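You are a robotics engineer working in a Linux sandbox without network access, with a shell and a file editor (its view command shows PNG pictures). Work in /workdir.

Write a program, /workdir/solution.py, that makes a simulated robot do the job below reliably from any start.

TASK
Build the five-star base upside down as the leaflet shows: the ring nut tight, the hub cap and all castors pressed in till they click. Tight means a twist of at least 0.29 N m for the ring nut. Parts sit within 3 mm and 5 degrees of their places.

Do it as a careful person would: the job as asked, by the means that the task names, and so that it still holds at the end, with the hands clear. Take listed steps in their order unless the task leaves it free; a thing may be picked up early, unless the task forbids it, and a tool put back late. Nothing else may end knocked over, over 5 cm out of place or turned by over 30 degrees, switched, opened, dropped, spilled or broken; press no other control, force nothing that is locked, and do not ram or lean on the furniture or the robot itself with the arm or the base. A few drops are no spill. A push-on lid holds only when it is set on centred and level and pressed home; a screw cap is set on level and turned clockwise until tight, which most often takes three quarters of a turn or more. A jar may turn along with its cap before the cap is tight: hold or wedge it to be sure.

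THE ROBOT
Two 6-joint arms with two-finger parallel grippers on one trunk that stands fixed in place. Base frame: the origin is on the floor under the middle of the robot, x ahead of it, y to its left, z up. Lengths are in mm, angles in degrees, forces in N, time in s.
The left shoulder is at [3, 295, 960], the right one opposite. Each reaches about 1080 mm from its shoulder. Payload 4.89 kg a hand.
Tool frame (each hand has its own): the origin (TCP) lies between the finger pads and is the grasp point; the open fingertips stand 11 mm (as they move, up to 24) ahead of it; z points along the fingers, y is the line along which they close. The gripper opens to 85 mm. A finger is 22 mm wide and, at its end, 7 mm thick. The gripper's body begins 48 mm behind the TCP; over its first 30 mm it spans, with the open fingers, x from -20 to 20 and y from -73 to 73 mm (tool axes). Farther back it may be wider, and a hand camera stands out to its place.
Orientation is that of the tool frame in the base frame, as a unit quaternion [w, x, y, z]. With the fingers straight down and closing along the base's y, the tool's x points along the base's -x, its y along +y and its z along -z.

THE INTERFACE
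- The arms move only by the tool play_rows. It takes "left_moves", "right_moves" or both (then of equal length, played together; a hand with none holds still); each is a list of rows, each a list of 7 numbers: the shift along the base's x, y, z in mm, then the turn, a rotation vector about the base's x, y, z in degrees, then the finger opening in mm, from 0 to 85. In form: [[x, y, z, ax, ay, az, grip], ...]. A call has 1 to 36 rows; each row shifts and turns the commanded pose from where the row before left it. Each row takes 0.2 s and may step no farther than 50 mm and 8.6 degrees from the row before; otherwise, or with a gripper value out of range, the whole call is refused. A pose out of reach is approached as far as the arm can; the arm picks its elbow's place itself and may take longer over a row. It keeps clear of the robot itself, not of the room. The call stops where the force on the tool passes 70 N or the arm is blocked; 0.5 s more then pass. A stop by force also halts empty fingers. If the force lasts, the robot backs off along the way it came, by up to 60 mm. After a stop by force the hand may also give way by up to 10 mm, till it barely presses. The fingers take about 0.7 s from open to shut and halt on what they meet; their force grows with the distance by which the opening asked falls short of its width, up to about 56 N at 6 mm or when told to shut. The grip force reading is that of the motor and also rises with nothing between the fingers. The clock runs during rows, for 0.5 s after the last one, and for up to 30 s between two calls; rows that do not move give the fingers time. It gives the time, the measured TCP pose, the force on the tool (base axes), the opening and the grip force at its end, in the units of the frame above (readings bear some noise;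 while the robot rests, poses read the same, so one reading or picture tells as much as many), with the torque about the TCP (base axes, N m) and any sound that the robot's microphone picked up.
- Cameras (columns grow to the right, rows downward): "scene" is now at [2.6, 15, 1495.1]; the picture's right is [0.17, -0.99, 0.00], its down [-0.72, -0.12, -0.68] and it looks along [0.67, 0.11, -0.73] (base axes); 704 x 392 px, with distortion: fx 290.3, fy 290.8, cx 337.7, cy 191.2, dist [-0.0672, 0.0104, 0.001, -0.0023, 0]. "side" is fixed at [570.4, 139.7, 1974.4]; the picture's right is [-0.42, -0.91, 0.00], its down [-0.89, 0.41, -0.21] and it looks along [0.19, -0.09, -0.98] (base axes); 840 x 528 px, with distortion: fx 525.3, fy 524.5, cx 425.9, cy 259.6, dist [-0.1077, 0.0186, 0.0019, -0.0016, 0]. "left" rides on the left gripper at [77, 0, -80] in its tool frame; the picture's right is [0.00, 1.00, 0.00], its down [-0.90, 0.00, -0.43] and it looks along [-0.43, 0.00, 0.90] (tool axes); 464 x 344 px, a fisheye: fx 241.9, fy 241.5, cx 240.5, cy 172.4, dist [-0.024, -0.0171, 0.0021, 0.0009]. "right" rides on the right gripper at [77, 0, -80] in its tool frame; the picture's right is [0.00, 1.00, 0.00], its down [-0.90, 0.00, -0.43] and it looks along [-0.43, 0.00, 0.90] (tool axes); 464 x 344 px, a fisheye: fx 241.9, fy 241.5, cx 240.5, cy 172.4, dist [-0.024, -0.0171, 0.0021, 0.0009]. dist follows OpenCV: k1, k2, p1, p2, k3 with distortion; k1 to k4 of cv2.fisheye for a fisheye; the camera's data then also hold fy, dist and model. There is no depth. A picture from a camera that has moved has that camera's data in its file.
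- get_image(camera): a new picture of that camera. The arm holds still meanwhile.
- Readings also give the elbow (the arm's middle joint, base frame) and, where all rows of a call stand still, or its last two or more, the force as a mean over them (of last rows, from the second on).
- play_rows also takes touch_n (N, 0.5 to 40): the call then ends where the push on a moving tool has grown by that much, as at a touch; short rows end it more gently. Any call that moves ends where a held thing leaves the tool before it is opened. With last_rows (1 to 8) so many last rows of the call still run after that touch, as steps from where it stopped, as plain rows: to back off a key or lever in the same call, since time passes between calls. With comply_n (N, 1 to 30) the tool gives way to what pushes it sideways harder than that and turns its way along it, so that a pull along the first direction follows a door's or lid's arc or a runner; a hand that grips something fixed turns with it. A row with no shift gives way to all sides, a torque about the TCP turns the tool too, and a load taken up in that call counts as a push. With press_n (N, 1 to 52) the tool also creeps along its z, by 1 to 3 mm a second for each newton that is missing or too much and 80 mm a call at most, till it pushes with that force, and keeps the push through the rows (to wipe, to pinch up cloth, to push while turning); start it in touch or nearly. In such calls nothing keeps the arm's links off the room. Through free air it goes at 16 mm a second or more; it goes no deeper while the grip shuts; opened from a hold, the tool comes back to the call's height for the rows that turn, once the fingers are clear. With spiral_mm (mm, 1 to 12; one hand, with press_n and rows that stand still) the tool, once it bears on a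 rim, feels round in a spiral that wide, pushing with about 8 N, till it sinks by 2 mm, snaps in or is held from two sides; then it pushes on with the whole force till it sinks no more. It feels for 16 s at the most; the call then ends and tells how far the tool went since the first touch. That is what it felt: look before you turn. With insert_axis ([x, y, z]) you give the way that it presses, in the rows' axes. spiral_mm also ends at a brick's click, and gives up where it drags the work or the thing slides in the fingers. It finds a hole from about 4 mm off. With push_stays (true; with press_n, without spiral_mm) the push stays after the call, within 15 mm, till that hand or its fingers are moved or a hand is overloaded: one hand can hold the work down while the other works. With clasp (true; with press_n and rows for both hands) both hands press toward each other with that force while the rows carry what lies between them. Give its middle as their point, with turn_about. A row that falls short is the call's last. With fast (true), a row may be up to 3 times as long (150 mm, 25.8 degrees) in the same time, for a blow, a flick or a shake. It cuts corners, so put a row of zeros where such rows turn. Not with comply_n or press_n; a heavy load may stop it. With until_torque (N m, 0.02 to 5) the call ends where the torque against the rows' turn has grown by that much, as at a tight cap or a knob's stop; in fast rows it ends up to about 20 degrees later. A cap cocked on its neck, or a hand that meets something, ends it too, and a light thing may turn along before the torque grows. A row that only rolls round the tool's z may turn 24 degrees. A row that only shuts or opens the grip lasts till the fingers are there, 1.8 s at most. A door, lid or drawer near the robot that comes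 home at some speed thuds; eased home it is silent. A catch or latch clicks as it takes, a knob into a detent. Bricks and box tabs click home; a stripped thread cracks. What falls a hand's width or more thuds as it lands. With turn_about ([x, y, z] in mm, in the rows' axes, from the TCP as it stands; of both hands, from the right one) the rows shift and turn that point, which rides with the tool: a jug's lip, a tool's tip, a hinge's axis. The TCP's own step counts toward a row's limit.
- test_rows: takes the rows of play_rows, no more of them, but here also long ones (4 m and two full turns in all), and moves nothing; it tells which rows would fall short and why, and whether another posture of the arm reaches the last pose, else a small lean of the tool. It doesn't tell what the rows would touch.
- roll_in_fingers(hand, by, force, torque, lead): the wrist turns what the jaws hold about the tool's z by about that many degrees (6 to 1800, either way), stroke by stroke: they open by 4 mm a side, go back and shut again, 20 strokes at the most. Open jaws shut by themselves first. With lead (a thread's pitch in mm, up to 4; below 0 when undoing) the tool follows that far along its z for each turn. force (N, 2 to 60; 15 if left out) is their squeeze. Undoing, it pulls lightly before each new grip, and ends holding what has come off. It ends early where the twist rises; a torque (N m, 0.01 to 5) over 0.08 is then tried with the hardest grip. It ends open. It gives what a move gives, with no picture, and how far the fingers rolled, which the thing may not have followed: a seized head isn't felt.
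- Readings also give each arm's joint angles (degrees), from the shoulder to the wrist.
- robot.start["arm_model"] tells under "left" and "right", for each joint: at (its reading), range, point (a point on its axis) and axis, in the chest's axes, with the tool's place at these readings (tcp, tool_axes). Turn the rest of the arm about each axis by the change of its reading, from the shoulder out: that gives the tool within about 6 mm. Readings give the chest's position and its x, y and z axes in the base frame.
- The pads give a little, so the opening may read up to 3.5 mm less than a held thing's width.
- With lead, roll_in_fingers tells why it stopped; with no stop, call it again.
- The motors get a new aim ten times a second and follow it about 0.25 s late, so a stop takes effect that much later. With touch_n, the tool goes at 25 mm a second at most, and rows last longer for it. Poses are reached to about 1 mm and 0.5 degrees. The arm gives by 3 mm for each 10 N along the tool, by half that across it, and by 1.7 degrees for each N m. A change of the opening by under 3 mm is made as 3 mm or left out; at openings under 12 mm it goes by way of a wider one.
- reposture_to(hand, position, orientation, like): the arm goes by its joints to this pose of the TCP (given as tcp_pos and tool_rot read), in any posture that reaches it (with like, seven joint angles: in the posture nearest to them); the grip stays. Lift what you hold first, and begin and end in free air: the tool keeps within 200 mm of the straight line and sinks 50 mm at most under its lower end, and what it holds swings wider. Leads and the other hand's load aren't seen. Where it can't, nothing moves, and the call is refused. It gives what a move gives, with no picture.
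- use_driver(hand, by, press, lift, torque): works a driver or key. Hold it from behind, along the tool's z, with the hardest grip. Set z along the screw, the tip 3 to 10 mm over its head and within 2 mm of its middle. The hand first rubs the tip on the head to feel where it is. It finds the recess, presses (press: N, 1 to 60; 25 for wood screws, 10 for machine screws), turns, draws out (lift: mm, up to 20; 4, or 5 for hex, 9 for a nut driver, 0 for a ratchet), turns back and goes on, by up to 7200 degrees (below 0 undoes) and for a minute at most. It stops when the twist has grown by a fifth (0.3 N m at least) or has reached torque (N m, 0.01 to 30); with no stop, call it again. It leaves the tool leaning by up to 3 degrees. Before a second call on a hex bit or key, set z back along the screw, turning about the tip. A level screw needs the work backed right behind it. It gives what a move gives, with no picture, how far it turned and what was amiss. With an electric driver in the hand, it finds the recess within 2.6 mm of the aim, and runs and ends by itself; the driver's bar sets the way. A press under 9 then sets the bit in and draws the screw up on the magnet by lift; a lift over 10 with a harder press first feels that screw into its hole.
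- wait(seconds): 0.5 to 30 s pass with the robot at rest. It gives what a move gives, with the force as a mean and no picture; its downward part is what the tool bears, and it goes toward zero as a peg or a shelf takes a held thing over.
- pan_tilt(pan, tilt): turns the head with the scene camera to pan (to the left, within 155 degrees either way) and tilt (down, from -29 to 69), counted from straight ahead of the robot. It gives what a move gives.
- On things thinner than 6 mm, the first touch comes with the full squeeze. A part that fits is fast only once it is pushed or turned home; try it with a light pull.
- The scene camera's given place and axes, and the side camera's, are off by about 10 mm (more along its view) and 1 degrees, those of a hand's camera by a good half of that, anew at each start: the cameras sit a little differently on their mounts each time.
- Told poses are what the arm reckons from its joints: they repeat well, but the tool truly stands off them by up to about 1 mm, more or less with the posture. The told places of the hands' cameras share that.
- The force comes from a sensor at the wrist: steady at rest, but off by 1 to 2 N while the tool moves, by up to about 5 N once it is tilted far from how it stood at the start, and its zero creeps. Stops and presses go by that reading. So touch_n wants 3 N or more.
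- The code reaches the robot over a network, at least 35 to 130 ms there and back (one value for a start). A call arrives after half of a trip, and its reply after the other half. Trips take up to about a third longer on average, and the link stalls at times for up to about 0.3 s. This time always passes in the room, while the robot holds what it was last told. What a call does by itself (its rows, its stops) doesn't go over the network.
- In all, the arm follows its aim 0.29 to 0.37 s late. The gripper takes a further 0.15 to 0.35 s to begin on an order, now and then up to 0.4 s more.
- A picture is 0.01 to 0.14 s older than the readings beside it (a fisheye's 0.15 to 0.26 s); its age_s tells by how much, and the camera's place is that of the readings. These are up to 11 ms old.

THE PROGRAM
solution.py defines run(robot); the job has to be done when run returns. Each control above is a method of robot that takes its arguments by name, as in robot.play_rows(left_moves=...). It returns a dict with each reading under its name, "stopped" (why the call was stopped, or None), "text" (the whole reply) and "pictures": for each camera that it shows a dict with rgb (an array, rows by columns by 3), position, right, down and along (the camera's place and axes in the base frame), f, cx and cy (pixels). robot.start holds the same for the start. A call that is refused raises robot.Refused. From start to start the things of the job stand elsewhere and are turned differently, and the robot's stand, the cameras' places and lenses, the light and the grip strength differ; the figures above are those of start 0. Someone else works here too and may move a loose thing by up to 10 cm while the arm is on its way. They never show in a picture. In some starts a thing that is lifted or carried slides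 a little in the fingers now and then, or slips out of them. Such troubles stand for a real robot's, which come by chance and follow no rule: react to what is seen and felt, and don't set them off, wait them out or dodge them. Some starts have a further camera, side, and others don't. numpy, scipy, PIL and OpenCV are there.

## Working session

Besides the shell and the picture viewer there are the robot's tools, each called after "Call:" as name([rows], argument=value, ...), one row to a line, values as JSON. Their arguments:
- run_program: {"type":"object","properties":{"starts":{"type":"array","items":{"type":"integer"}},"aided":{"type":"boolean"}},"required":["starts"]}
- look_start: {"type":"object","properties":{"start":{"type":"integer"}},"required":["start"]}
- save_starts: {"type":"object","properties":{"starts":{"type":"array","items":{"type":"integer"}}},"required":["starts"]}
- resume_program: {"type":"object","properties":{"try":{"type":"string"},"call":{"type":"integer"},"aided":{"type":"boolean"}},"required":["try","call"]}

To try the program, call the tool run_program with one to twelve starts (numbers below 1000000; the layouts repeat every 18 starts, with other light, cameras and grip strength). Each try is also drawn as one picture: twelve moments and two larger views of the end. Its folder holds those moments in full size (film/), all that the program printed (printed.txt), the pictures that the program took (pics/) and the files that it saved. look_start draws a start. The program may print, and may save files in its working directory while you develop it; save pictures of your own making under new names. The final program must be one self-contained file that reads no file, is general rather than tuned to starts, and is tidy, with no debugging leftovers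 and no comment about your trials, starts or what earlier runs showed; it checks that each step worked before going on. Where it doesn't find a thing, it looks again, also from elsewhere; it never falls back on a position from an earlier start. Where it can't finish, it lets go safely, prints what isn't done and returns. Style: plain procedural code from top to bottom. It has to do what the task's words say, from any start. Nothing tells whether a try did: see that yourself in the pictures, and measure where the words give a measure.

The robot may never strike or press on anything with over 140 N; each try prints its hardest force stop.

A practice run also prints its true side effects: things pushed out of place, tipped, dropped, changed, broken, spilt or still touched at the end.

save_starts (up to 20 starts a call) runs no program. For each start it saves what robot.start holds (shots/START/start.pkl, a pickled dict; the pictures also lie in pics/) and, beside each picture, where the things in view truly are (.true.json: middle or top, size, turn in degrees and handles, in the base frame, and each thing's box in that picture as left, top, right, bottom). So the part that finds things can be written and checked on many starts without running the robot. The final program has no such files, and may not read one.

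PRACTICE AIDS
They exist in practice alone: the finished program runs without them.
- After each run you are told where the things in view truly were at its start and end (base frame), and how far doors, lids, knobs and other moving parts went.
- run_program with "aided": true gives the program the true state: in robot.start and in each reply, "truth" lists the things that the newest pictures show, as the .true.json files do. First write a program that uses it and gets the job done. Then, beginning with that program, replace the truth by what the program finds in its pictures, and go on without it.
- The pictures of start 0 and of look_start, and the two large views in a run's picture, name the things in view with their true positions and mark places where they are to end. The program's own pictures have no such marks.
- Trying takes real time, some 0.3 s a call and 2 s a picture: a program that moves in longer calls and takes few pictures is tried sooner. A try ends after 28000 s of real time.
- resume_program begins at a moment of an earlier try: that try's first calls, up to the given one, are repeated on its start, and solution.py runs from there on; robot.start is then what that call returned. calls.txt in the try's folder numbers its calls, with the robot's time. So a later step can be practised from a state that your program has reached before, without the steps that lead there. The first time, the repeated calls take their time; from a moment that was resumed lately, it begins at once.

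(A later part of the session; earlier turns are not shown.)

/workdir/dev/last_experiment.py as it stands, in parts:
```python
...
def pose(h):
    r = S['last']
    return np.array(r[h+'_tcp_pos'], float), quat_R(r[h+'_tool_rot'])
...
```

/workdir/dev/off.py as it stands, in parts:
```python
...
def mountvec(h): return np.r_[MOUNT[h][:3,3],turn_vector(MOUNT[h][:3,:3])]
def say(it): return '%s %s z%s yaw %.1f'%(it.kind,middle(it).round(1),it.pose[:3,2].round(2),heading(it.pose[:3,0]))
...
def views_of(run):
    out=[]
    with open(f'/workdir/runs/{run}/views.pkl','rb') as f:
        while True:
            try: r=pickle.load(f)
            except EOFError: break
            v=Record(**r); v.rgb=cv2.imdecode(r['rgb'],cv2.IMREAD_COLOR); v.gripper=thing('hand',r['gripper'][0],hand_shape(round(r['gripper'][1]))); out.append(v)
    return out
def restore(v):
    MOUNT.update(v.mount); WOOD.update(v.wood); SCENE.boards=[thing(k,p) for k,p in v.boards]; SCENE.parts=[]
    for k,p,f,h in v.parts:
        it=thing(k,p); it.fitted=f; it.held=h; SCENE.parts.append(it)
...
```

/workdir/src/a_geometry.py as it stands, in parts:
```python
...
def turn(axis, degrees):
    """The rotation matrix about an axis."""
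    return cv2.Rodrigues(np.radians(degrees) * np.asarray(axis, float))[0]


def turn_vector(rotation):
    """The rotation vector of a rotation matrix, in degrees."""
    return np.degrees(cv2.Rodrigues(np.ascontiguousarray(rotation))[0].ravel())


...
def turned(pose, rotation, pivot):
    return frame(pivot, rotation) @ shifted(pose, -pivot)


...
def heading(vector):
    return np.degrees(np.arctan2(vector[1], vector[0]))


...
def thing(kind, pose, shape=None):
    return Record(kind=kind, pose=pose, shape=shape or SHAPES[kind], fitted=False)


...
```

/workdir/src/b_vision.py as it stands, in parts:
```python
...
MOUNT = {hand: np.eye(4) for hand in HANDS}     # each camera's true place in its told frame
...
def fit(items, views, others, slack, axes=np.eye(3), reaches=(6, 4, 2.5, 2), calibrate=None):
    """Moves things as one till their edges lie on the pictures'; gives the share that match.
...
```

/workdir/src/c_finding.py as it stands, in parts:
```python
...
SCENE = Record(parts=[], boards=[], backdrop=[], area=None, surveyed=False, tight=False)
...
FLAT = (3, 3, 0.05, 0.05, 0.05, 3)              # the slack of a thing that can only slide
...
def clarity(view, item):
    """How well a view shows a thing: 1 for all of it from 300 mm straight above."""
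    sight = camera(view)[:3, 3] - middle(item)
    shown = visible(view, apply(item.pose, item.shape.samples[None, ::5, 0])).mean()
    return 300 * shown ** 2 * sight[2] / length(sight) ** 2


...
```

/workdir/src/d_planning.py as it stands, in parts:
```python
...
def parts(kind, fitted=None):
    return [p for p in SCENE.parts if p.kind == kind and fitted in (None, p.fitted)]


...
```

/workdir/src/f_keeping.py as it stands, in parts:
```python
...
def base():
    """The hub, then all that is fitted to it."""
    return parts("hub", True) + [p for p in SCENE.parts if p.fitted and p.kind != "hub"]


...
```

```bash
cd /workdir && for s in 16 17 19 21; do echo == $s; grep -E "choice|touch_=5|press_| left |MISHAP" runs/011_start$s/log.txt | grep -v "until_\|w 5[45]\.. *$" | awk '/choice/{k=$7; next} /touch_=5/{t=$0; next} { if (t!="") {print k, t; t=""}; print k, $0}' | sed 's/lean [0-9]* roll [-0-9]*//; s/force on the tool changed by as much as//; s/  */ /g' | grep -v "^leg\|^nut" | cut -c1-210 | head -64; done
```

```text
== 16
 51.0 calibrated left 4 0.88 hub [873.6 183.5 776.7] z[-0. -0. 1.] yaw 30.6 [ 3.3 -1.5 -10.5] [ 0.6 0.4 -0. ]
plate 274.8 . l 21 touch_=5 [781.5 185.2 799.1] F [ 0.4 -0.5 -3.1] Mz -0.01 w 49.9 the force on the tool changed by as much 
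plate 274.8 left 0.6 [-0.1 -0.1]
cap 427.0 . l 9 touch_=5 [785.1 184.7 839.2] F [0.7 0. 1.1] Mz -0.01 w 37.2 the force on the tool changed by as much 
cap 427.0 left 1.8 [-0. -0.]
cap 428.7 . l 5 press_=25 [784.8 184.5 838.1] F [-6.3 1.4 24. ] Mz 0.01 w 37.2 heard: snap
bush 458.7 . r 13 touch_=5 [561.7 234. 794.2] F [-1. 0.3 0.3] Mz 0.01 w 22.3 the force on the tool changed by as much 
bush 458.7 left 4.8 [0.4 0.2]
bush 490.4 . l 13 touch_=5 [764.7 412.7 794.4] F [-0.6 0.8 1.3] Mz 0.0 w 23.6 the force on the tool changed by as much 
bush 490.4 left 4.9 [0.2 0. ]
bush 517.9 . r 12 touch_=5 [667.4 -13.5 809.8] F [-0.5 0.2 0. ] Mz 0.0 w 23.2 the force on the tool changed by as much 
bush 535.8 . r 3 press_=10 spiral=4 [667.6 -15.2 793.9] F [-0.7 0.3 1.6] Mz -0.01 w 22.1 it sank and bears again, or is held from the right tool went since the first touch: [0.0, -1.6, -15.7]
bush 535.8 left 2.1 [ 0.3 -1. ]
bush 567.8 . l 12 touch_=5 [989.5 275.8 812.5] F [0.7 0.2 0.9] Mz -0.03 w 24.0 the force on the tool changed by as much 
bush 574.1 . l 3 press_=10 spiral=4 [987. 279.8 795.9] F [0.7 0.1 0.5] Mz -0.01 w 24.0 it sank and bears again, or is held from the left tool went since the first touch: [-2.5, 4.1, -16.2]
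bush 574.1 left 4.1 [-3. 3.6]
bush 606.5 . r 12 touch_=5 [932.9 8.4 811.6] F [-3.2 -0.6 -1. ] Mz -0.2 w 23.6 the force on the tool changed by as much 
bush 624.8 . r 3 press_=10 spiral=4 [933.8 6.3 796.1] F [-1.9 -4. 7. ] Mz -0.31 w 23.6 the right tool went since the first touch: [0.7, -2.2, 0.1]
bush 624.8 left 5.1 [ 0.8 -1.8]
castor 656.1 . r 13 touch_=5 [692. -5. 824.3] F [0.9 0.1 1. ] Mz -0.01 w 43.2 the force on the tool changed by as much 
castor 656.1 left 5.9 [-0.7 -0.4]
castor 657.9 . r 5 press_=25 [694.1 -4.5 821.4] F [ 3.4 1.3 20.4] Mz 0.02 w 43.2 
castor 659.6 . r 5 press_=40 [693.6 -4.2 810. ] F [-3.1 -3.2 38. ] Mz 0.04 w 43.2 
castor 661.3 . r 5 press_=52 [694.4 -3.8 808.7] F [-6.1 -3.1 49.2] Mz 0.01 w 43.2 
castor 663.0 . r 5 press_=52 [694.9 -3.7 807.3] F [-3.8 -2.5 49.2] Mz 0.0 w 43.2 
castor 671.9 . r 13 touch_=5 [689.9 -6.3 812.9] F [ 2.2 0.8 -0.6] Mz -0.01 w 43.2 
castor 671.9 left -5.7 [-0. -0.4]
castor 680.6 . r 13 touch_=5 [687.6 -6.2 813.5] F [2.1 0.8 3.6] Mz -0.01 w 43.2 
castor 680.6 left -4.9 [ 0.6 -0.2]
castor 689.3 . r 13 touch_=5 [684.8 -5.9 813.3] F [2.3 0.8 1.1] Mz 0.0 w 43.2 
castor 689.3 left -4.9 [-0.6 0.3]
castor 690.8 MISHAP the castor didn't go into its place
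castor 846.3 . r 14 touch_=5 [807. -3.6 820.5] F [-0.3 0.2 2.2] Mz 0.05 w 55.2 the force on the tool changed by as much 
castor 846.3 MISHAP the fingers met something on their way down
castor 938.3 . l 10 touch_=5 [644.1 129.1 764.3] F [1.4 1.1 2. ] Mz -0.08 w 65.2 
castor 945.8 MISHAP the castor has turned in the fingers
castor 1020.7 . l 13 touch_=5 [994.5 293.1 839.3] F [-0.5 -3.4 0.1] Mz 0.28 w 54.0 the force on the tool changed by as much 
castor 1026.4 . l 3 press_=10 spiral=4 [994.6 292.5 819.2] F [-0.1 -3.7 0.3] Mz 0.32 w 54.0 it sank and bears again, or is held from the left tool went since the first touch: [0.1, -0.7, -20.0]
castor 1026.4 left 4.2 [0.4 0. ]
castor 1028.1 . l 5 press_=25 [994.2 292.7 817.5] F [-2.3 -3.2 23. ] Mz 0.32 w 54.0 heard: snap
castor 1157.6 . l 13 touch_=5 [659.3 -31. 839.6] F [ 1.2 -2.8 -0.3] Mz 0.15 w 54.4 the force on the tool changed by as much 
castor 1174.3 . l 3 press_=10 spiral=4 [661.8 -35.2 829.9] F [ 0.6 -2.6 -1.2] Mz 0.17 w 53.2 it sank and bears again, or is held from the left tool went since the first touch: [2.6, -4.3, -9.7]
castor 1174.3 left 14.4 [ 2.2 -4.5]
castor 1176.0 . l 5 press_=25 [665.1 -36.4 827.2] F [ 9.6 -7. 22.2] Mz 0.09 w 52.8 
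castor 1177.7 . l 5 press_=40 [662.9 -37.3 811.6] F [ 3.4 -8. 33.1] Mz 0.05 w 52.8 
castor 1179.4 . l 5 press_=52 [660.9 -37.6 797.7] F [-4.6 -7.7 47. ] Mz 0.22 w 52.8 
castor 1181.1 . l 5 press_=52 [660.8 -37.7 797.4] F [-4.4 -6.6 49.7] Mz 0.21 w 52.8 
castor 1184.5 MISHAP the castor has turned in the fingers
castor 1259.2 . l 13 touch_=5 [660.3 -30.6 838.9] F [ 0.8 -3.2 -0.7] Mz 0.22 w 54.0 the force on the tool changed by as much 
castor 1265.2 . l 3 press_=10 spiral=4 [661.1 -29. 819. ] F [ 0.5 -2.9 0.4] Mz 0.16 w 54.0 it sank and bears again, or is held from the left tool went since the first touch: [0.8, 1.6, -19.9]
castor 1265.2 left 4.4 [0.9 1.3]
castor 1266.8 . l 5 press_=25 [660.9 -29.4 817.4] F [-4.1 -5.1 23.1] Mz 0.22 w 54.0 heard: snap
castor 1322.0 . l 10 touch_=5 [646.7 129.2 764.8] F [1.5 0.3 2.3] Mz -0.12 w 65.2 
castor 1329.1 MISHAP the castor has turned in the fingers
castor 1392.5 . l 10 touch_=5 [666.7 323. 764. ] F [-1. 1.5 3.9] Mz 0.19 w 65.2 
castor 1399.2 MISHAP the castor has turned in the fingers
castor 1459.5 . l 10 touch_=5 [668.2 322. 764.3] F [-0.1 1.5 3.8] Mz 0.17 w 65.2 
castor 1466.4 MISHAP the castor has turned in the fingers
== 17
 51.7 calibrated left 4 0.88 hub [890.6 216.8 776.7] z[-0. -0. 1.] yaw 48.1 [ 0.2 -1.6 -5.4] [-0.2 0.1 -0.1]
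plate 272.1 . l 20 touch_=5 [797.8 221.8 818.6] F [ 0. 0.3 -1.8] Mz 0.01 w 48.4 the force on the tool changed by as much 
plate 272.1 left 20.3 [ 0.7 -0.5]
plate 274.0 . l 6 press_=15 [798. 221.7 818.2] F [-0.3 0.9 10.7] Mz 0.01 w 48.4 
plate 285.5 . l 20 touch_=5 [796.9 222.6 798.3] F [ 0.4 0.4 -1.4] Mz -0.01 w 48.4 the force on the tool changed by as much 
plate 285.5 left 0.3 [0.1 0.3]
cap 1040.2 . l 9 touch_=5 [815.9 223.6 852.1] F [-0.1 0. -0.2] Mz -0.04 w 36.3 the force on the tool changed by as much 
cap 1047.6 . l 3 press_=10 spiral=4 [816.3 225.8 842.6] F [0. 0.5 1.7] Mz 0.04 w 36.3 it sank and bears again, or is held from the left tool went since the first touch: [0.3, 1.9, -9.2]
cap 1047.6 left 4.5 [0.7 1.9]
cap 1049.3 . l 5 press_=25 [815.9 226.2 840.7] F [-10.2 -0.2 26.2] Mz -0.03 w 36.3 heard: snap
bush 1078.4 . r 12 touch_=5 [834.1 -9.8 809.5] F [0.8 0. 0.9] Mz 0.0 w 22.6 the force on the tool changed by as much 
bush 1083.6 . r 3 press_=10 spiral=4 [832.6 -9. 794.5] F [ 0.7 -0.2 1.1] Mz -0.01 w 22.2 it sank and bears again, or is held from the right tool went since the first touch: [-1.6, 0.7, -15.0]
bush 1083.6 left 5.7 [-1.7 0.7]
bush 1108.8 . r 12 touch_=5 [601.7 125.6 809.4] F [1.5 0.3 1.3] Mz 0.01 w 23.8 the force on the tool changed by as much 
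bush 1113.7 . r 3 press_=10 spiral=4 [602.5 125.7 794.7] F [1.3 0.3 1.4] Mz 0.0 w 23.8 it sank and bears again, or is held from the right tool went since the first touch: [0.6, 0.0, -14.9]
bush 1113.7 left 3.3 [1.3 0.4]
bush 1145.9 . l 12 touch_=5 [651.3 385.8 795.9] F [0.6 0.6 1.1] Mz 0.0 w 22.2 the force on the tool changed by as much 
bush 1145.9 left 4.2 [-0.1 0.3]
bush 1172.5 . l 13 touch_=5 [925.9 415.4 809.3] F [0.2 0.6 1.6] Mz 0.04 w 23.0 the force on the tool changed by as much 
bush 1178.3 . l 3 press_=10 spiral=4 [925.4 414.4 794.4] F [0.6 0.8 1.9] Mz 0.02 w 22.6 it sank and bears again, or is held from the left tool went since the first touch: [-0.5, -0.9, -14.6]
bush 1178.3 left 5.2 [-0.2 -1.1]
bush 1193.7 MISHAP there is no way to take the bush to its place
bush 1242.6 MISHAP there is no way to take the bush to its place
bush 1291.3 MISHAP there is no way to take the bush to its place
bush 1344.7 MISHAP there is no way to take the bush to its place
bush 1391.8 MISHAP there is no way to take the bush to its place
== 19
 51.3 calibrated left 4 0.88 hub [812.5 195.7 776.7] z[-0. -0. 1.] yaw 14.8 [-5.8 1.4 6.9] [-0.3 0.1 0.7]
plate 285.6 . l 21 touch_=5 [734.1 222.9 819.1] F [ 0.4 0.8 -1.9] Mz 0.02 w 48.4 the force on the tool changed by as much 
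plate 285.6 left 20.7 [-0.3 0.1]
plate 287.4 . l 6 press_=15 [734.1 222.9 819. ] F [-4.5 4.4 12.4] Mz -0.07 w 48.4 
plate 297.6 . l 20 touch_=5 [734.3 223.2 819. ] F [-0.2 0.6 -0.8] Mz 0.02 w 48.4 the force on the tool changed by as much 
plate 297.6 left 20.5 [-0.3 0.4]
plate 299.5 . l 6 press_=15 [734.5 223.3 818.9] F [-2.8 1.7 11.5] Mz -0.02 w 48.4 
plate 309.6 . l 20 touch_=5 [733.8 222.6 818.6] F [ 0. 0.4 -1.2] Mz 0.0 w 48.4 the force on the tool changed by as much 
plate 309.6 left 19.9 [-0.5 -0.2]
plate 311.5 . l 6 press_=15 [734. 222.9 800.7] F [ 0.3 1.2 -1.8] Mz 0.03 w 48.4 
cap 472.2 . l 9 touch_=5 [650.8 394.5 775.6] F [0.7 1.3 1.3] Mz 0.02 w 48.0 
cap 477.9 MISHAP the base isn't where it was
cap 560.1 . l 9 touch_=5 [730.2 222.6 847.4] F [0.4 1.8 0.9] Mz -0.01 w 37.2 the force on the tool changed by as much 
cap 562.8 . l 3 press_=10 spiral=4 [730.2 222.6 839.2] F [0.1 1.9 2.1] Mz 0.01 w 37.2 it sank and bears again, or is held from the left tool went since the first touch: [0.0, -0.1, -8.0]
cap 562.8 left 1.8 [ 0.3 -0.3]
cap 564.5 . l 5 press_=25 [729.7 222.6 838. ] F [-8.7 2.9 24.9] Mz 0.04 w 37.2 heard: snap
bush 590.5 . l 13 touch_=5 [523.1 317.1 793.5] F [0.3 1.5 1.4] Mz -0.01 w 23.6 the force on the tool changed by as much 
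bush 590.5 left 4.4 [-0.2 0.1]
bush 619.0 . r 12 touch_=5 [581.8 57.5 795.9] F [ 0.3 -0.1 0.7] Mz 0.0 w 22.0 the force on the tool changed by as much 
bush 619.0 left 4.5 [0.4 0.1]
bush 649.7 . l 13 touch_=5 [756.6 449.3 809.7] F [0.7 1.6 1.3] Mz 0.01 w 22.4 the force on the tool changed by as much 
bush 654.5 . l 3 press_=10 spiral=4 [757.2 448.6 793.7] F [0. 1. 2.3] Mz 0.01 w 22.4 it sank and bears again, or is held from the left tool went since the first touch: [0.4, -0.7, -15.8]
bush 654.5 left 4.6 [ 0.4 -0.4]
bush 669.5 . l 5 touch_=5 [ 636. -157.3 788.3] F [0.5 1.5 0.9] Mz 0.02 w 35.2 
bush 674.9 MISHAP the base isn't where it was
bush 753.5 . l 13 touch_=5 [843.2 23.6 793.6] F [0.4 0.7 2.3] Mz -0.01 w 22.0 the force on the tool changed by as much 
bush 753.5 left 4.6 [0.1 0.1]
bush 779.4 . l 13 touch_=5 [949.5 269. 811.3] F [0.8 0.6 1.6] Mz -0.01 w 24.0 the force on the tool changed by as much 
bush 784.9 . l 3 press_=10 spiral=4 [949.1 267.1 795.6] F [0.2 0.8 2.3] Mz 0.0 w 24.0 it sank and bears again, or is held from the left tool went since the first touch: [-0.5, -1.8, -15.9]
bush 784.9 left 4.2 [-0.4 -2.1]
castor 819.1 . r 13 touch_=5 [594.3 65.2 824.4] F [0.8 0.3 1.1] Mz -0.01 w 43.2 the force on the tool changed by as much 
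castor 819.1 left 6.7 [ 0.1 -0.5]
castor 820.9 . r 5 press_=25 [597.5 66.7 820.4] F [ 4.5 0.6 18.9] Mz 0.05 w 43.2 
castor 822.5 . r 5 press_=40 [596.1 67.6 808.7] F [-2.7 -1. 36.5] Mz -0.03 w 43.2 
castor 824.2 . r 5 press_=52 [596.7 67.9 801.2] F [-3.9 0. 43. ] Mz -0.02 w 43.2 
castor 826.0 . r 5 press_=52 [597.7 68.6 799.4] F [-1.3 -2.8 49.3] Mz -0.01 w 43.6 
castor 829.4 MISHAP the castor has turned in the fingers
castor 910.4 . r 13 touch_=5 [592.9 64.9 821.8] F [ 0.1 -0.2 1.5] Mz 0.01 w 43.2 the force on the tool changed by as much 
castor 910.4 left 4.2 [1.1 0.1]
castor 912.1 . r 5 press_=25 [593. 65. 820.9] F [-1.9 -3.5 24.4] Mz 0.0 w 43.2 heard: snap
castor 965.6 . l 10 touch_=5 [715.1 33.6 763.8] F [ 0.7 -0.5 1.2] Mz -0.11 w 65.2 
castor 972.7 MISHAP the castor has turned in the fingers
castor 1057.8 . l 10 touch_=5 [640.6 396. 764.2] F [1.3 0.4 2. ] Mz 0.03 w 65.2 
castor 1064.6 MISHAP the castor has turned in the fingers
castor 1187.2 . l 13 touch_=5 [951.5 286.6 837.4] F [1. 0.4 0.4] Mz 0.01 w 54.0 the force on the tool changed by as much 
castor 1200.1 . l 3 press_=10 spiral=4 [948. 286.5 829.7] F [0.1 0.8 0.6] Mz -0.04 w 53.6 it sank and bears again, or is held from the left tool went since the first touch: [-3.2, 0.1, -8.1]
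castor 1200.1 left 15.9 [-2.9 0. ]
castor 1201.8 . l 5 press_=25 [949.8 286.5 828.4] F [ 2.9 0.5 22.7] Mz 0.0 w 53.2 
castor 1203.5 . l 5 press_=40 [950.3 288.7 818.4] F [ 5.5 5. 28.9] Mz 0.08 w 53.2 
castor 1205.9 . l 5 press_=52 [947.8 287.4 797.4] F [-4.9 4. 35.7] Mz -0.11 w 46.0 
castor 1207.6 . l 5 press_=52 [947.7 287.6 797. ] F [-7.1 4.5 50.7] Mz -0.16 w 46.0 
castor 1211.0 MISHAP the castor has turned in the fingers
castor 1278.4 . l 11 touch_=5 [642.3 379.6 764.4] F [0.2 0.2 2.4] Mz 0.05 w 65.2 
castor 1286.2 MISHAP the castor has turned in the fingers
== 21
 53.5 calibrated left 4 0.87 hub [803.7 267.5 776.7] z[-0. -0. 1.] yaw 8.2 [ 3.7 -2.3 6.1] [0.1 0.2 0.3]
plate 266.3 . l 20 touch_=5 [689.8 257.7 817. ] F [-0.1 -0.3 -2.3] Mz 0.01 w 50.0 the force on the tool changed by as much 
plate 266.3 left 20.1 [-0.2 -0.5]
plate 268.1 . l 6 press_=15 [689.8 257.5 816.8] F [-4.5 -0.4 12.5] Mz 0.08 w 50.0 
plate 279.7 . l 20 touch_=5 [690.1 258.4 797.1] F [ 0.1 -0.4 -1.4] Mz 0.02 w 50.0 the force on the tool changed by as much 
plate 279.7 left 0.3 [ 0.1 -0.1]
cap 411.3 . l 4 touch_=5 [833.5 594.8 783.9] F [0.2 0.7 0.6] Mz 0.01 w 48.0 
cap 417.1 MISHAP the base isn't where it was
cap 493.7 . l 9 touch_=5 [689.1 258.4 846.6] F [-0.4 0.9 0.1] Mz 0.0 w 36.8 the force on the tool changed by as much 
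cap 511.8 . l 3 press_=10 spiral=4 [690.6 254.6 838.6] F [-2.1 -1.5 10.4] Mz 0.0 w 36.8 the left tool went since the first touch: [2.0, -3.6, -0.1]
cap 511.8 left 1.7 [ 1.5 -3.3]
cap 513.5 . l 5 press_=25 [690.8 254.3 838.3] F [-5.5 0.9 23.8] Mz 0.0 w 36.8 
cap 515.2 . l 5 press_=40 [690.7 254. 837.3] F [-12.3 1.1 39.3] Mz 0.0 w 36.8 heard: snap
bush 543.5 . r 12 touch_=5 [540.8 84.9 810. ] F [-1. -0.1 1.6] Mz 0.0 w 22.0 the force on the tool changed by as much 
bush 549.0 . r 3 press_=10 spiral=4 [540.1 83.6 794.3] F [-0.8 0.1 1.5] Mz 0.02 w 22.0 it sank and bears again, or is held from the right tool went since the first touch: [-0.7, -1.3, -15.7]
bush 549.0 left 4.6 [ 0.3 -1. ]
bush 581.2 . l 13 touch_=5 [481.5 346.8 809.4] F [-0.1 0.6 0.5] Mz 0.01 w 22.4 the force on the tool changed by as much 
bush 586.1 . l 3 press_=10 spiral=4 [482.2 346.5 793.9] F [-0.2 0.2 1.6] Mz 0.01 w 22.4 it sank and bears again, or is held from the left tool went since the first touch: [0.7, -0.6, -15.3]
bush 586.1 left 2.5 [ 0.6 -0.4]
bush 613.4 . l 13 touch_=5 [916.3 300. 794. ] F [0. 0.5 1. ] Mz 0.0 w 23.2 the force on the tool changed by as much 
bush 613.4 left 4.2 [ 0.3 -0. ]
bush 641.5 . l 13 touch_=5 [717.4 480.9 793.9] F [-0.3 0.4 1.2] Mz 0.0 w 22.4 the force on the tool changed by as much 
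bush 641.5 left 4.0 [0.3 0.8]
bush 734.6 . l 12 touch_=5 [806.2 56.2 810.3] F [-0.4 0.5 1.7] Mz 0.03 w 22.0 the force on the tool changed by as much 
bush 739.8 . l 3 press_=10 spiral=4 [803.3 56.7 793.9] F [0. 0.8 1.5] Mz 0.03 w 22.0 it sank and bears again, or is held from the left tool went since the first touch: [-2.7, 0.3, -16.1]
bush 739.8 left 4.3 [-2.9 0.1]
castor 775.0 . r 13 touch_=5 [548.7 103.5 812.5] F [-0.5 1.5 0.8] Mz 0.05 w 43.6 
castor 775.0 left -4.5 [ 0.2 -0.1]
castor 783.7 . r 13 touch_=5 [546.8 101.2 813.6] F [-1.1 -2.5 -0.2] Mz 0.06 w 43.6 the force on the tool changed by as much 
castor 783.7 left -3.0 [-0.7 -0.8]
castor 785.4 . r 5 press_=25 [547.3 101.6 812.8] F [-5.4 -6.7 24.3] Mz 0.04 w 43.2 
castor 787.1 . r 5 press_=40 [548.2 103.1 811.7] F [-5.6 -5.3 37.1] Mz 0.06 w 43.2 
castor 788.7 . r 5 press_=52 [550.4 105.6 807.5] F [-2. -3.2 50.6] Mz 0.06 w 43.2 
castor 790.4 . r 5 press_=52 [550.4 105.7 807.5] F [-2.2 -3.3 50.9] Mz 0.05 w 43.2 
castor 793.8 MISHAP the castor has turned in the fingers
castor 871.9 . r 13 touch_=5 [496.7 363. 822.4] F [-0.4 0.5 2.2] Mz 0.02 w 43.2 the force on the tool changed by as much 
castor 871.9 left 4.2 [0.5 0. ]
castor 873.5 . r 5 press_=25 [496.9 363.4 821. ] F [-3.2 -2.4 21.6] Mz -0.01 w 43.2 heard: snap
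castor 908.8 . l 13 touch_=5 [911.3 316.3 838.7] F [ 0.2 -1.3 3.3] Mz 0.3 w 54.4 the force on the tool changed by as much 
castor 916.1 . l 3 press_=10 spiral=4 [913.7 315.6 818.5] F [-0.4 -1.8 4.5] Mz 0.34 w 54.0 it sank and bears again, or is held from the left tool went since the first touch: [2.5, -1.0, -20.1]
castor 916.1 left 2.8 [ 2.7 -1.2]
castor 917.8 . l 5 press_=25 [913.2 315.4 817.2] F [-3.8 -1.9 21.7] Mz 0.29 w 54.0 heard: snap
castor 940.1 . r 10 touch_=5 [703.6 4. 763.6] F [-1. -0.1 1.1] Mz -0.07 w 65.2 
castor 947.1 MISHAP the castor has turned in the fingers
castor 1045.0 . l 13 touch_=5 [542.2 103.2 838.2] F [ 0.1 -1.5 3.7] Mz 0.28 w 54.4 the force on the tool changed by as much 
castor 1059.1 . l 3 press_=10 spiral=4 [538.2 104.7 829.5] F [-0.4 -1.8 4. ] Mz 0.32 w 53.6 it sank and bears again, or is held from the left tool went since the first touch: [-3.8, 1.5, -8.6]
castor 1059.1 left 15.1 [-3.6 1.6]
castor 1060.8 . l 5 press_=25 [539.9 103.6 828.5] F [ 4. -4.2 24.8] Mz 0.35 w 53.6 
castor 1062.4 . l 5 press_=40 [541.6 104.4 826.3] F [ 8.7 -2.1 38. ] Mz 0.41 w 53.2 
castor 1064.1 . l 5 press_=52 [542.7 106.3 818.4] F [12.3 2.3 43.8] Mz 0.4 w 53.6 
castor 1065.8 . l 5 press_=52 [543.8 106.5 814. ] F [15.4 3. 45.6] Mz 0.39 w 53.6 
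castor 1069.0 MISHAP the castor has turned in the fingers
castor 1134.0 . l 10 touch_=5 [619.8 30.3 764.5] F [ 0.4 4.2 -0.3] Mz 0.33 w 65.2 
castor 1140.7 MISHAP the castor has turned in the fingers
castor 1213.3 . l 13 touch_=5 [541.5 102.8 839. ] F [-0.2 -1.7 2.7] Mz 0.25 w 54.4 the force on the tool changed by as much 
castor 1220.8 . l 3 press_=10 spiral=4 [538.1 103. 831. ] F [ 0.3 -2.3 3.9] Mz 0.27 w 54.0 it sank and bears again, or is held from the left tool went since the first touch: [-3.5, 0.2, -8.1]
castor 1220.8 left 17.6 [-3.4 -0.4]
castor 1222.4 . l 5 press_=25 [539.6 102.4 830. ] F [ 3.7 -4.6 25.4] Mz 0.32 w 53.6 
castor 1224.1 . l 5 press_=40 [541.7 102.2 827.8] F [ 7.2 -3.4 37.8] Mz 0.38 w 53.6 
castor 1230.6 MISHAP the castor has turned in the fingers
castor 1301.1 . l 13 touch_=5 [544.7 102.9 839. ] F [ 0.2 -1.8 3.5] Mz 0.31 w 54.0 the force on the tool changed by as much 
castor 1306.2 . l 3 press_=10 spiral=4 [543.9 102.3 818.9] F [-0.3 -2. 3.6] Mz 0.29 w 54.0 it sank and bears again, or is held from the left tool went since the first touch: [-0.7, -0.4, -20.3]
castor 1306.2 left 4.4 [ 0. -0.6]
castor 1309.6 . l 5 press_=40 [543.5 102.6 817. ] F [-1.2 -0.8 39.1] Mz 0.27 w 54.0 heard: snap
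```

```bash
cd /workdir && for s in 16 17 21; do echo == $s; awk '/ leg [01]\./{f=1} f{print} /choice.*cap/{if(f) exit}' runs/011_start$s/log.txt | grep -v "view\|leg 0" | sed 's/lean [0-9]* //; s/force on the tool changed by as much as//; s/  */ /g' | cut -c1-150 | head -$([ $s = 17 ] && echo 75 || echo 48) | tail -$([ $s = 17 ] && echo 50 || echo 22); done; grep -il "nut" runs/011_start16/* ; ls runs/011_start16
```

```text
== 16
 380.9 . l 6 touch_=5 [784.7 186.4 810.6] roll 156 F [-0.2 0. 0.2] Mz 0.0 w 70.3 
 383.0 . l 1 [784.5 186. 811. ] roll 156 F [-0.3 0.6 0.6] Mz 0.02 w 55.6 
 387.8 . l 36 press_=8 until_=0.18 [785.2 185.1 810.1] roll -11 F [1. 0.9 1.4] Mz -0.47 w 55.6 the torque grew by the amount asked; the 
 389.1 . l 3 press_=8 [785.2 185.1 810. ] roll -10 F [-1.8 0.4 8.2] Mz -0.1 w 55.6 
 390.0 . l 17 press_=8 until_=0.18 [785.2 185.1 810. ] roll -12 F [-0.2 0.6 0.6] Mz -0.51 w 55.2 the torque grew by the amount asked; the 
 391.3 . l 3 press_=8 [785.3 185. 810. ] roll -11 F [-2.1 0.9 8.5] Mz -0.35 w 55.2 
 392.2 . l 17 press_=8 until_=0.18 [785.3 185.1 809.9] roll -12 F [0.1 1.4 1.7] Mz -0.75 w 54.4 the torque grew by the amount asked; the 
 393.6 . l 3 press_=8 [785.3 185.1 809.9] roll -12 F [-1.7 2. 9.5] Mz -0.46 w 54.4 
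 394.5 . l 17 press_=8 until_=0.18 [785.3 184.9 809.9] roll -12 F [ 0.3 -0.8 0.2] Mz -0.28 w 54.4 the torque grew by the amount asked; the 
 395.8 . l 3 press_=8 [785.3 184.9 809.9] roll -12 F [-3.9 -0.8 7.7] Mz -0.04 w 54.4 
 396.6 . l 17 press_=8 until_=0.18 [785.4 184.8 809.9] roll -12 F [ 0.5 -0.1 1.5] Mz -0.21 w 54.0 the torque grew by the amount asked; the 
 398.1 . l 3 press_=8 [785.4 184.8 809.8] roll -12 F [-1.4 1. 8.6] Mz -0.25 w 54.0 
 399.0 . l 17 press_=8 until_=0.18 [785.4 184.7 809.8] roll -13 F [ 0. -0.4 1.9] Mz -0.3 w 54.0 the torque grew by the amount asked; the 
 400.3 . l 3 press_=8 [785.4 184.7 809.8] roll -12 F [-2.4 0.9 7.9] Mz -0.11 w 54.0 
 401.1 . l 17 press_=8 until_=0.18 [785.5 184.6 809.8] roll -13 F [-0.2 0.4 0.2] Mz -0.15 w 54.0 the torque grew by the amount asked; the 
 402.4 . l 3 press_=8 [785.5 184.6 809.8] roll -13 F [-2.5 -0.2 7.5] Mz 0.36 w 54.0 
 403.6 . l 2 press_=20 [785.5 184.6 809.7] roll -13 F [-5.4 1.7 19.6] Mz 0.91 w 54.0 
 404.9 . l 3 press_=20 [785.5 184.6 809.7] roll -13 F [-6. 1.2 19.3] Mz 0.66 w 54.0 
 407.0 . l 1 [785.5 184.6 809.7] roll -13 F [ 0.6 0.5 -0.3] Mz -0.02 w 70.0 
 407.9 . l 1 [785.4 184.6 825. ] roll -15 F [ 0.3 -0.1 -1. ] Mz -0.02 w 70.0 
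 407.9 stroke 3 0.66
 407.9 choice left 0.0 True 0 cap [826.7 396.3 750.5] z[ 0. -0. 1.] yaw -0.5
== 17
 391.7 . l 6 touch_=5 [801. 221.3 811.4] roll 156 F [0.4 0.1 0.3] Mz 0.03 w 70.6 
 393.7 . l 1 [801. 221.3 811.5] roll 156 F [0.2 0.2 2.7] Mz 0.03 w 54.2 
 398.5 . l 36 press_=8 until_=0.18 [801.4 220.8 810.7] roll -11 F [1.3 0.6 1.9] Mz -0.47 w 54.2 the torque grew by the amount asked; the 
 399.8 . l 3 press_=8 [801.4 220.8 810.6] roll -10 F [-2.9 0.8 7.9] Mz 0.0 w 54.2 
 400.7 . l 17 press_=8 until_=0.18 [801.4 220.8 810.6] roll -11 F [-0.7 -0.4 0.9] Mz -0.25 w 54.2 the torque grew by the amount asked; the 
 402.0 . l 3 press_=8 [801.4 220.8 810.6] roll -11 F [-2.8 0.3 8. ] Mz -0.23 w 54.2 
 402.9 . l 17 press_=8 until_=0.18 [801.3 220.8 810.6] roll -11 F [-0.7 0.5 1.2] Mz -0.35 w 54.2 the torque grew by the amount asked; the 
 404.2 . l 3 press_=8 [801.3 220.8 810.6] roll -11 F [-1.6 0.5 8.8] Mz -0.33 w 54.2 
 405.1 . l 17 press_=8 until_=0.18 [801.3 220.8 810.6] roll -12 F [-0.5 1.8 2.1] Mz -0.57 w 54.2 the torque grew by the amount asked; the 
 406.4 . l 3 press_=8 [801.3 220.8 810.5] roll -12 F [-1.5 1.5 8.4] Mz -0.21 w 54.2 
 407.3 . l 17 press_=8 until_=0.18 [801.4 220.7 810.5] roll -12 F [0.5 0.9 1.8] Mz -0.54 w 54.2 the torque grew by the amount asked; the 
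 408.6 . l 3 press_=8 [801.4 220.7 810.5] roll -12 F [-1.1 1.3 8.2] Mz -0.21 w 54.2 
 409.5 . l 17 press_=8 until_=0.18 [801.7 220.6 810.5] roll -13 F [ 0.6 1.5 -0.2] Mz -0.22 w 54.2 the torque grew by the amount asked; the 
 410.8 . l 3 press_=8 [801.7 220.6 810.5] roll -13 F [-3.2 1.3 8.3] Mz -0.22 w 54.2 
 411.7 . l 17 press_=8 until_=0.18 [801.8 220.7 810.5] roll -14 F [-2.1 0.1 1.9] Mz -0.6 w 53.8 the torque grew by the amount asked; the 
 413.1 . l 3 press_=8 [801.8 220.8 810.4] roll -13 F [-3.6 0.2 8.2] Mz -0.26 w 53.8 
 413.9 . l 17 press_=8 until_=0.18 [802.2 220.8 810.3] roll -14 F [-1.6 0.7 0.5] Mz -0.32 w 53.8 the torque grew by the amount asked; the 
 415.2 . l 3 press_=8 [802.2 220.8 810.3] roll -14 F [-2.2 0.2 6.8] Mz 0.09 w 53.8 
 416.1 . l 17 press_=8 until_=0.18 [802.1 220.8 810.3] roll -14 F [0. 0. 1.2] Mz -0.24 w 53.8 the torque grew by the amount asked; the 
 417.4 . l 3 press_=8 [802.1 220.8 810.2] roll -14 F [-2.4 0.1 6.9] Mz -0.31 w 53.8 
 418.3 . l 17 press_=8 until_=0.18 [802.1 220.6 810.2] roll -15 F [0.8 0.5 2.1] Mz -0.31 w 53.8 the torque grew by the amount asked; the 
 419.6 . l 3 press_=8 [802.1 220.6 810.2] roll -15 F [-2.8 0.4 10.6] Mz -0.4 w 53.8 
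 420.5 . l 17 press_=8 until_=0.18 [802.4 220.3 810.2] roll -15 F [-0.4 0.4 2. ] Mz -0.33 w 53.8 the torque grew by the amount asked; the 
 421.9 . l 3 press_=8 [802.4 220.4 810.1] roll -15 F [-1.8 0.8 8.7] Mz -0.32 w 53.8 
 422.7 . l 17 press_=8 until_=0.18 [802.5 220.4 810.1] roll -16 F [-0.9 2.3 2.6] Mz -0.67 w 53.8 the torque grew by the amount asked; the 
 424.1 . l 3 press_=8 [802.4 220.4 810.1] roll -16 F [-3.4 1.4 8.2] Mz -0.29 w 53.8 
 424.9 . l 16 press_=8 until_=0.18 [802.9 220. 809.8] roll -16 F [-0.5 0.8 1.8] Mz -0.52 w 53.8 the torque grew by the amount asked; the 
 426.2 . l 3 press_=8 [802.8 220.1 809.7] roll -16 F [-3.4 0.5 9. ] Mz -0.43 w 53.8 
 427.1 . l 16 press_=8 until_=0.18 [803.1 219.9 809.7] roll -17 F [0.7 0.4 0.3] Mz -0.31 w 53.8 the torque grew by the amount asked; the 
 428.4 . l 3 press_=8 [803.1 219.9 809.7] roll -17 F [-1.5 1.3 7.9] Mz -0.38 w 53.8 
 429.3 . l 16 press_=8 until_=0.18 [803.4 219.4 809.9] roll -17 F [-0.2 1.1 0. ] Mz -0.17 w 53.8 the torque grew by the amount asked; the 
 430.6 . l 3 press_=8 [803.4 219.5 809.9] roll -17 F [-2.5 0.4 6.9] Mz -0.15 w 53.8 
 432.4 . l 1 [803.4 219.5 809.8] roll -17 F [0.2 0.2 0.2] Mz 0.01 w 69.8 
 433.3 . l 1 [802.4 220.6 830.2] roll -17 F [0.5 0.8 0.1] Mz -0.02 w 69.8 
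 433.3 stroke 3 -0.18
 437.4 . l 17 [801.1 220.3 834.6] roll 156 F [0.4 0.5 0.7] Mz 0.02 w 69.8 
 439.4 . l 6 touch_=5 [801. 220.7 811.1] roll 156 F [-0.2 0. 0.5] Mz 0.03 w 69.8 
 441.5 . l 1 [801. 220.8 811.2] roll 156 F [ 0.4 -0.2 0.2] Mz 0.27 w 55.4 
 442.4 . l 36 press_=8 until_=0.18 [801.2 221.1 811.2] roll 156 F [1.3 1. 0.5] Mz -0.38 w 54.2 the torque grew by the amount asked; the 
 443.7 . l 3 press_=8 [801.2 221.1 811.2] roll 156 F [-3.1 0.2 7. ] Mz -0.15 w 54.2 
 444.5 . l 36 press_=8 until_=0.18 [801.4 220.8 811.2] roll 156 F [1.4 1.5 0.5] Mz -0.4 w 54.2 the torque grew by the amount asked; the 
 445.9 . l 3 press_=8 [801.4 220.8 811.1] roll 156 F [-0.5 2.3 8.5] Mz -0.23 w 54.2 
 446.7 . l 36 press_=8 until_=0.18 [801.4 220.8 811.1] roll 155 F [-0.8 1.5 1.5] Mz -0.18 w 54.2 the torque grew by the amount asked; the 
 448.0 . l 3 press_=8 [801.4 220.8 811. ] roll 155 F [-2.8 0.1 7. ] Mz 0.06 w 54.2 
 448.9 . l 36 press_=8 until_=0.18 [801.9 220.8 811. ] roll 155 F [ 0.4 -0.2 0.7] Mz -0.03 w 54.2 the torque grew by the amount asked; the 
 450.2 . l 3 press_=8 [801.9 220.8 810.9] roll 155 F [-2.6 -0.4 7.1] Mz -0.03 w 54.2 
 451.1 . l 36 press_=8 until_=0.18 [801.9 220.7 810.9] roll 154 F [1.2 0.7 0.2] Mz -0.18 w 53.8 the torque grew by the amount asked; the 
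 452.4 . l 3 press_=8 [801.9 220.7 810.8] roll 155 F [-1.7 1.6 9.9] Mz -0.59 w 53.8 
 453.3 . l 36 press_=8 until_=0.18 [802.4 220.7 810.8] roll 154 F [-1.2 0. 0. ] Mz -0.11 w 53.8 the torque grew by the amount asked; the 
 454.6 . l 3 press_=8 [802.4 220.8 810.8] roll 154 F [-1.8 2. 9.9] Mz -0.49 w 53.8 
== 21
 362.0 . l 6 touch_=5 [690. 258. 810.6] roll 156 F [0.1 0.2 0.8] Mz 0.01 w 70.4 
 364.0 . l 1 [690.1 258.1 810.9] roll 156 F [0.4 0.5 0.5] Mz 0.01 w 54.8 
 371.9 . l 36 press_=8 until_=0.18 [690. 257.6 809.4] roll -150 F [-1.6 0.5 6.8] Mz 0.05 w 54.8 
 373.2 . l 3 press_=8 [690. 257.6 809.4] roll -150 F [-1.3 0.7 7. ] Mz 0.03 w 54.8 
 374.9 . l 1 [690. 257.6 809.4] roll -150 F [0.1 0.5 0.1] Mz 0.02 w 70.4 
 375.8 . l 1 [690.3 258. 831.3] roll -150 F [ 0. 0.2 -0.2] Mz 0.01 w 70.4 
 375.8 stroke 2 0.02
 381.7 . l 26 [690.2 257.8 833.1] roll 156 F [-0.3 0.4 0.3] Mz 0.01 w 70.4 
 383.5 . l 6 touch_=5 [689. 258.2 810.5] roll 156 F [-0.4 0.2 0.4] Mz 0.03 w 70.4 
 385.6 . l 1 [689.1 258.1 810.7] roll 156 F [0.9 1.9 0.2] Mz 0.06 w 54.8 
 390.4 . l 36 press_=8 until_=0.18 [690.8 258.2 810. ] roll -11 F [-0.3 -0.6 1.2] Mz -0.26 w 54.4 the torque grew by the amount asked; the 
 391.7 . l 3 press_=8 [690.8 258.3 809.9] roll -10 F [-1.4 -0.7 6.9] Mz 0.32 w 54.4 
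 392.8 . l 2 press_=20 [690.8 258.2 809.8] roll -11 F [-5.2 0.7 20.4] Mz 0.53 w 54.4 
 394.1 . l 3 press_=20 [690.9 258.2 809.8] roll -12 F [-5.6 1.1 20.5] Mz 0.14 w 54.4 
 395.1 . l 17 press_=8 until_=0.18 [690.7 257.9 809.7] roll -17 F [-0.4 0.9 1.7] Mz 0.3 w 54.0 the torque grew by the amount asked; the 
 396.4 . l 3 press_=8 [690.7 257.9 809.6] roll -17 F [-1.3 0.7 6.5] Mz 0.35 w 54.0 
 397.5 . l 2 press_=20 [690.7 257.9 809.6] roll -18 F [-4.9 1.4 19.3] Mz 1.08 w 54.0 
 398.8 . l 3 press_=20 [690.8 257.9 809.5] roll -18 F [-5.6 0.5 20.5] Mz 0.94 w 54.0 
 401.1 . l 1 [690.7 257.9 809.5] roll -18 F [-0.1 0.5 0.2] Mz -0.01 w 70.0 
 402.0 . l 1 [690.5 257.9 825.7] roll -20 F [-0.1 0.3 -0.2] Mz -0.01 w 70.0 
 402.0 stroke 3 0.91
 402.0 choice left 0.0 True 0 cap [832. 595.7 759.5] z[0. 0. 1.] yaw -0.1
runs/011_start16/film.png
runs/011_start16/log.txt
runs/011_start16/solution.py
runs/011_start16/views.pkl
calls.txt
film
film.png
log.txt
pics
printed.txt
solution.py
views.pklgrep: runs/011_start16/film: Is a directory
grep: runs/011_start16/pics: Is a directory
```

```bash
cd /workdir && cat tmp/u5.py; for s in 16 17 19 21; do echo == $s; grep -E "^ *[0-9.]+ (base|carrier|confirm|hold)" runs/011_start$s/log.txt | awk '{print $2, $3}' | sort | awk '{a[$1]=a[$1] " " $2} END{for(k in a) print k, a[k]}' | sed 's/ 0\./ ./g'; grep calibrated runs/011_start$s/log.txt; done
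```

```text
exec(open('dev/off.py').read())
for a in sys.argv[1:]:
    run,idx=a.split(':'); V=views_of(run); idx=list(map(int,idx.split(',')))
    for i in idx:
        restore(V[idx[0]]); b=base(); p0=[p.pose for p in b]; res=[]
        for yaw in range(-36,36,3):
            for p,q in zip(b,p0): p.pose=turned(q,turn(Z,yaw),p0[0][:3,3])
            s=fit(b,[V[i]],SCENE.parts,FLAT,reaches=(6,3,2)); res.append((round(s,2),round(heading(b[0].pose[:3,0])-heading(p0[0][:3,0]),1),(b[0].pose-p0[0])[:2,3]))
        print(run,i,max(res,key=first))
== 16
base  .61 .66 .66 .68 .68 .69 .75 .75 .76 .77 .78 .78 .79 .8 .8 .81 .81 .81 .81 .82 .82 .82 .83 .84 .84 .84 .85 .85 .85 .87 .87 .87 .88 .89 .89 .89 .89 .9 .9 .9 .9 .91 .91 .92 .92 .94 .94
hold  .18 .22 .25 .29 .3 .39 .43 .46 .47 .47 .48 .54 .58 .7 .76 .77 .78 .79 .8 .82 .83 .83 .85 .91 .93
carrier  0 .0 .0 .05 .12 .68 .69 .71 .78 .8 .81 .85 .85 .87 .88 .89 .89 .93 .94 .98
confirm  .78 .79 .81 .85 .86 .9 .91 .92 .93 .94 .94 .95 .98 .98 .98
  34.9 calibrated right 4 0.83 hub [874.  182.3 776.7] z[0. 0. 1.] yaw 30.2 [-1.5 -6.6 -8.5] [-0.1 -0.2  0.1]
  51.0 calibrated left 4 0.88 hub [873.6 183.5 776.7] z[-0. -0.  1.] yaw 30.6 [  3.3  -1.5 -10.5] [ 0.6  0.4 -0. ]
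== 17
base  .17 .71 .73 .75 .76 .77 .77 .77 .79 .79 .8 .81 .81 .81 .82 .82 .82 .82 .83 .84 .84 .86 .86 .87 .87 .87 .87 .87 .89 .89 .89 .9 .9 .91 sought
hold  .72 .77 .78 .79 .82 .83 .86 .86 .87 .87 .88 .93 .93
carrier  .68 .7 .79 .8 .81 .81 .85 .86 .87 .87 .87 .88 .88
confirm  .74 .84 .85 .89 .92 .94 .95 .95 .96 .96 .97 .99
  35.1 calibrated right 4 0.8 hub [892.4 218.4 776.7] z[-0. -0.  1.] yaw 48.2 [ 1.8 -0.7  6.6] [0.2 0.  0. ]
  51.7 calibrated left 4 0.88 hub [890.6 216.8 776.7] z[-0. -0.  1.] yaw 48.1 [ 0.2 -1.6 -5.4] [-0.2  0.1 -0.1]
== 19
base  .23 .24 .26 .59 .6 .62 .63 .65 .68 .68 .7 .7 .71 .73 .76 .77 .79 .79 .8 .8 .83 .83 .84 .85 .85 .85 .86 .86 .86 .86 .86 .86 .87 .87 .87 .87 .88 .89 .9 .9 .9 .9 .9 .91 .91 .91 .92 sought
hold  .09 .12 .13 .17 .32 .36 .56 .63 .68 .71 .73 .74 .82 .82 .86 .86 .87 .87 .87 .87 .88 .89 .92 .93 .98
carrier  .19 .69 .72 .77 .77 .8 .83 .84 .86 .88 .88 .9 .91 .91 .92 .93 .94 .96
confirm  .71 .78 .83 .86 .9 .9 .93 .94 .94 .95 .95 .96 .96 .96
  35.0 calibrated right 4 0.85 hub [813.9 197.3 776.7] z[-0. -0.  1.] yaw 15.2 [ 3.9  0.8 -1.6] [-0.3 -0.6  0.1]
  51.3 calibrated left 4 0.88 hub [812.5 195.7 776.7] z[-0. -0.  1.] yaw 14.8 [-5.8  1.4  6.9] [-0.3  0.1  0.7]
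== 21
base  .42 .43 .67 .71 .76 .76 .76 .77 .77 .78 .78 .78 .79 .79 .79 .8 .8 .8 .8 .81 .81 .82 .82 .83 .83 .83 .83 .83 .84 .84 .84 .84 .85 .85 .86 .86 .86 .87 .87 .87 .88 .89 .89 .9 .9 .9 .91 .92 .92 .93 .93 sought
hold  .07 .11 .12 .33 .34 .36 .41 .42 .43 .43 .49 .56 .65 .67 .75 .8 .81 .83 .85 .87 .88 .88 .88 .91 .92 .92 .94 .95
carrier  0 .15 .69 .72 .73 .75 .81 .84 .86 .86 .86 .88 .89 .89 .9 .91 .92 .92 .93 .94 .94
confirm  .68 .79 .8 .81 .83 .86 .9 .92 .93 .94 .94 .95 .95 .95 .96 .98
  36.0 calibrated right 4 0.83 hub [804.9 269.  776.7] z[-0. -0.  1.] yaw 7.9 [-7.3  3.5  3.9] [0.4 0.7 0. ]
  53.5 calibrated left 4 0.87 hub [803.7 267.5 776.7] z[-0. -0.  1.] yaw 8.2 [ 3.7 -2.3  6.1] [0.1 0.2 0.3]
```

```bash
cd /workdir && cat > tmp/u7.py <<'E'
exec(open('dev/off.py').read())
def spread(V,idx,M):
    out=[]
    for i in idx:
        restore(V[i]); MOUNT.update(M); b=base(); p0=[p.pose for p in b]; res=[]
        for yaw in (0,-1.2,1.2):
            for p,q in zip(b,p0): p.pose=turned(q,turn(Z,yaw),p0[0][:3,3])
            s=fit(b,[V[i]],SCENE.parts,FLAT,reaches=(8,4,2)); res.append((s,heading(parts('leg')[0].pose[:3,0]),*parts('plate')[0].pose[:2,3]))
        r=max(res)
        if r[0]>.6: out.append((V[i].hand=='left',*r))
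    return np.array(out)
for run in sys.argv[1:]:
    V=views_of(run)
    idx=[i for i,v in enumerate(V) if any(k=='cap' and f for k,p,f,h in v.parts) and not any(k=='castor' and (f or h) for k,p,f,h in v.parts)]
    restore(V[16]); M0=dict(MOUNT); hub0=parts('hub')[0].pose
    Ms={'old':M0}
    for name in ('survey',):
        restore(V[16])
        for h,cal in (('right',V[8:12]),('left',V[12:16])):
            hub=thing('hub',hub0); fit([hub],cal,[],FLAT)
            sv=[v for v in V[:8] if v.hand==h and clarity(v,hub)>0.25]
            s=fit([hub],cal+sv,[],(10,10,.1,.2,.2,5),reaches=(6,4,3,2,2),calibrate=h); print(run,h,len(sv),round(s,2),say(hub),mountvec(h),'was',M0[h][:3,3],turn_vector(M0[h][:3,:3]))
        Ms[name]=dict(MOUNT)
    for name,M in Ms.items():
        o=spread(V,idx,M); m=np.median(o[:,2:],0)
        print(name,len(o),*['%s score %.2f mean %s sd %s'%(h,o[o[:,0]==k,1].mean(),(o[o[:,0]==k,2:]-m).mean(0),o[o[:,0]==k,2:].std(0)) for k,h in ((1,'L'),(0,'R'))],flush=True)
E
python3 tmp/u7.py 011_start16 011_start19 > tmp/o1 & python3 tmp/u7.py 011_start21 > tmp/o2; wait; cat tmp/o1 tmp/o2
```

```text
011_start16 right 1 0.83 hub [874.  182.3 776.7] z[ 0. -0.  1.] yaw 30.0 [-1.04 -6.8  -8.49 -0.12 -0.29  0.27] was [-1.51 -6.62 -8.47] [-0.07 -0.17  0.1 ]
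011_start16 left 1 0.88 hub [873.6 183.5 776.7] z[-0. -0.  1.] yaw 30.7 [  3.62  -1.59 -10.65   0.58   0.3   -0.15] was [  3.35  -1.49 -10.53] [ 0.61  0.36 -0.04]
old 62 L score 0.83 mean [0.01 0.32 0.59] sd [0.25 0.83 1.07] R score 0.79 mean [-0.11 -0.36 -0.65] sd [0.41 0.6  1.03]
survey 62 L score 0.84 mean [0.08 0.1  0.6 ] sd [0.24 1.12 1.05] R score 0.79 mean [-0.27 -0.14 -0.71] sd [0.48 0.76 1.11]
011_start19 right 2 0.85 hub [814.  197.4 776.7] z[-0. -0.  1.] yaw 15.6 [ 3.7   0.48 -1.54 -0.41 -0.51 -0.25] was [ 3.94  0.79 -1.64] [-0.34 -0.59  0.13]
011_start19 left 1 0.88 hub [812.5 195.6 776.7] z[-0. -0.  1.] yaw 15.8 [-7.67  1.19  6.98 -0.34  0.68 -0.18] was [-5.77  1.41  6.95] [-0.26  0.14  0.66]
old 40 L score 0.81 mean [-0.06 -1.83  0.05] sd [0.29 3.16 1.81] R score 0.79 mean [0.37 1.88 0.39] sd [0.39 1.11 1.02]
survey 40 L score 0.81 mean [ 0.08 -0.4  -0.3 ] sd [0.18 0.68 0.68] R score 0.80 mean [-0.18  1.05  0.72] sd [0.12 0.74 0.44]
011_start21 right 2 0.83 hub [804.9 269.  776.7] z[-0. -0.  1.] yaw 7.9 [-7.07  3.13  3.83  0.27  0.69 -0.03] was [-7.27  3.5   3.85] [0.37 0.74 0.04]
011_start21 left 3 0.86 hub [803.6 267.5 776.7] z[-0. -0.  1.] yaw 8.2 [ 3.55 -3.04  6.22 -0.09  0.27  0.33] was [ 3.72 -2.35  6.14] [0.1  0.24 0.35]
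old 34 L score 0.84 mean [ 0.06 -0.12  0.1 ] sd [0.2  0.49 0.87] R score 0.81 mean [-0.52  0.5   0.26] sd [0.62 0.68 0.47]
survey 34 L score 0.84 mean [-0.03 -0.   -0.1 ] sd [0.2  0.36 0.71] R score 0.79 mean [-0.54  0.57  0.22] sd [0.67 0.67 0.43]
```

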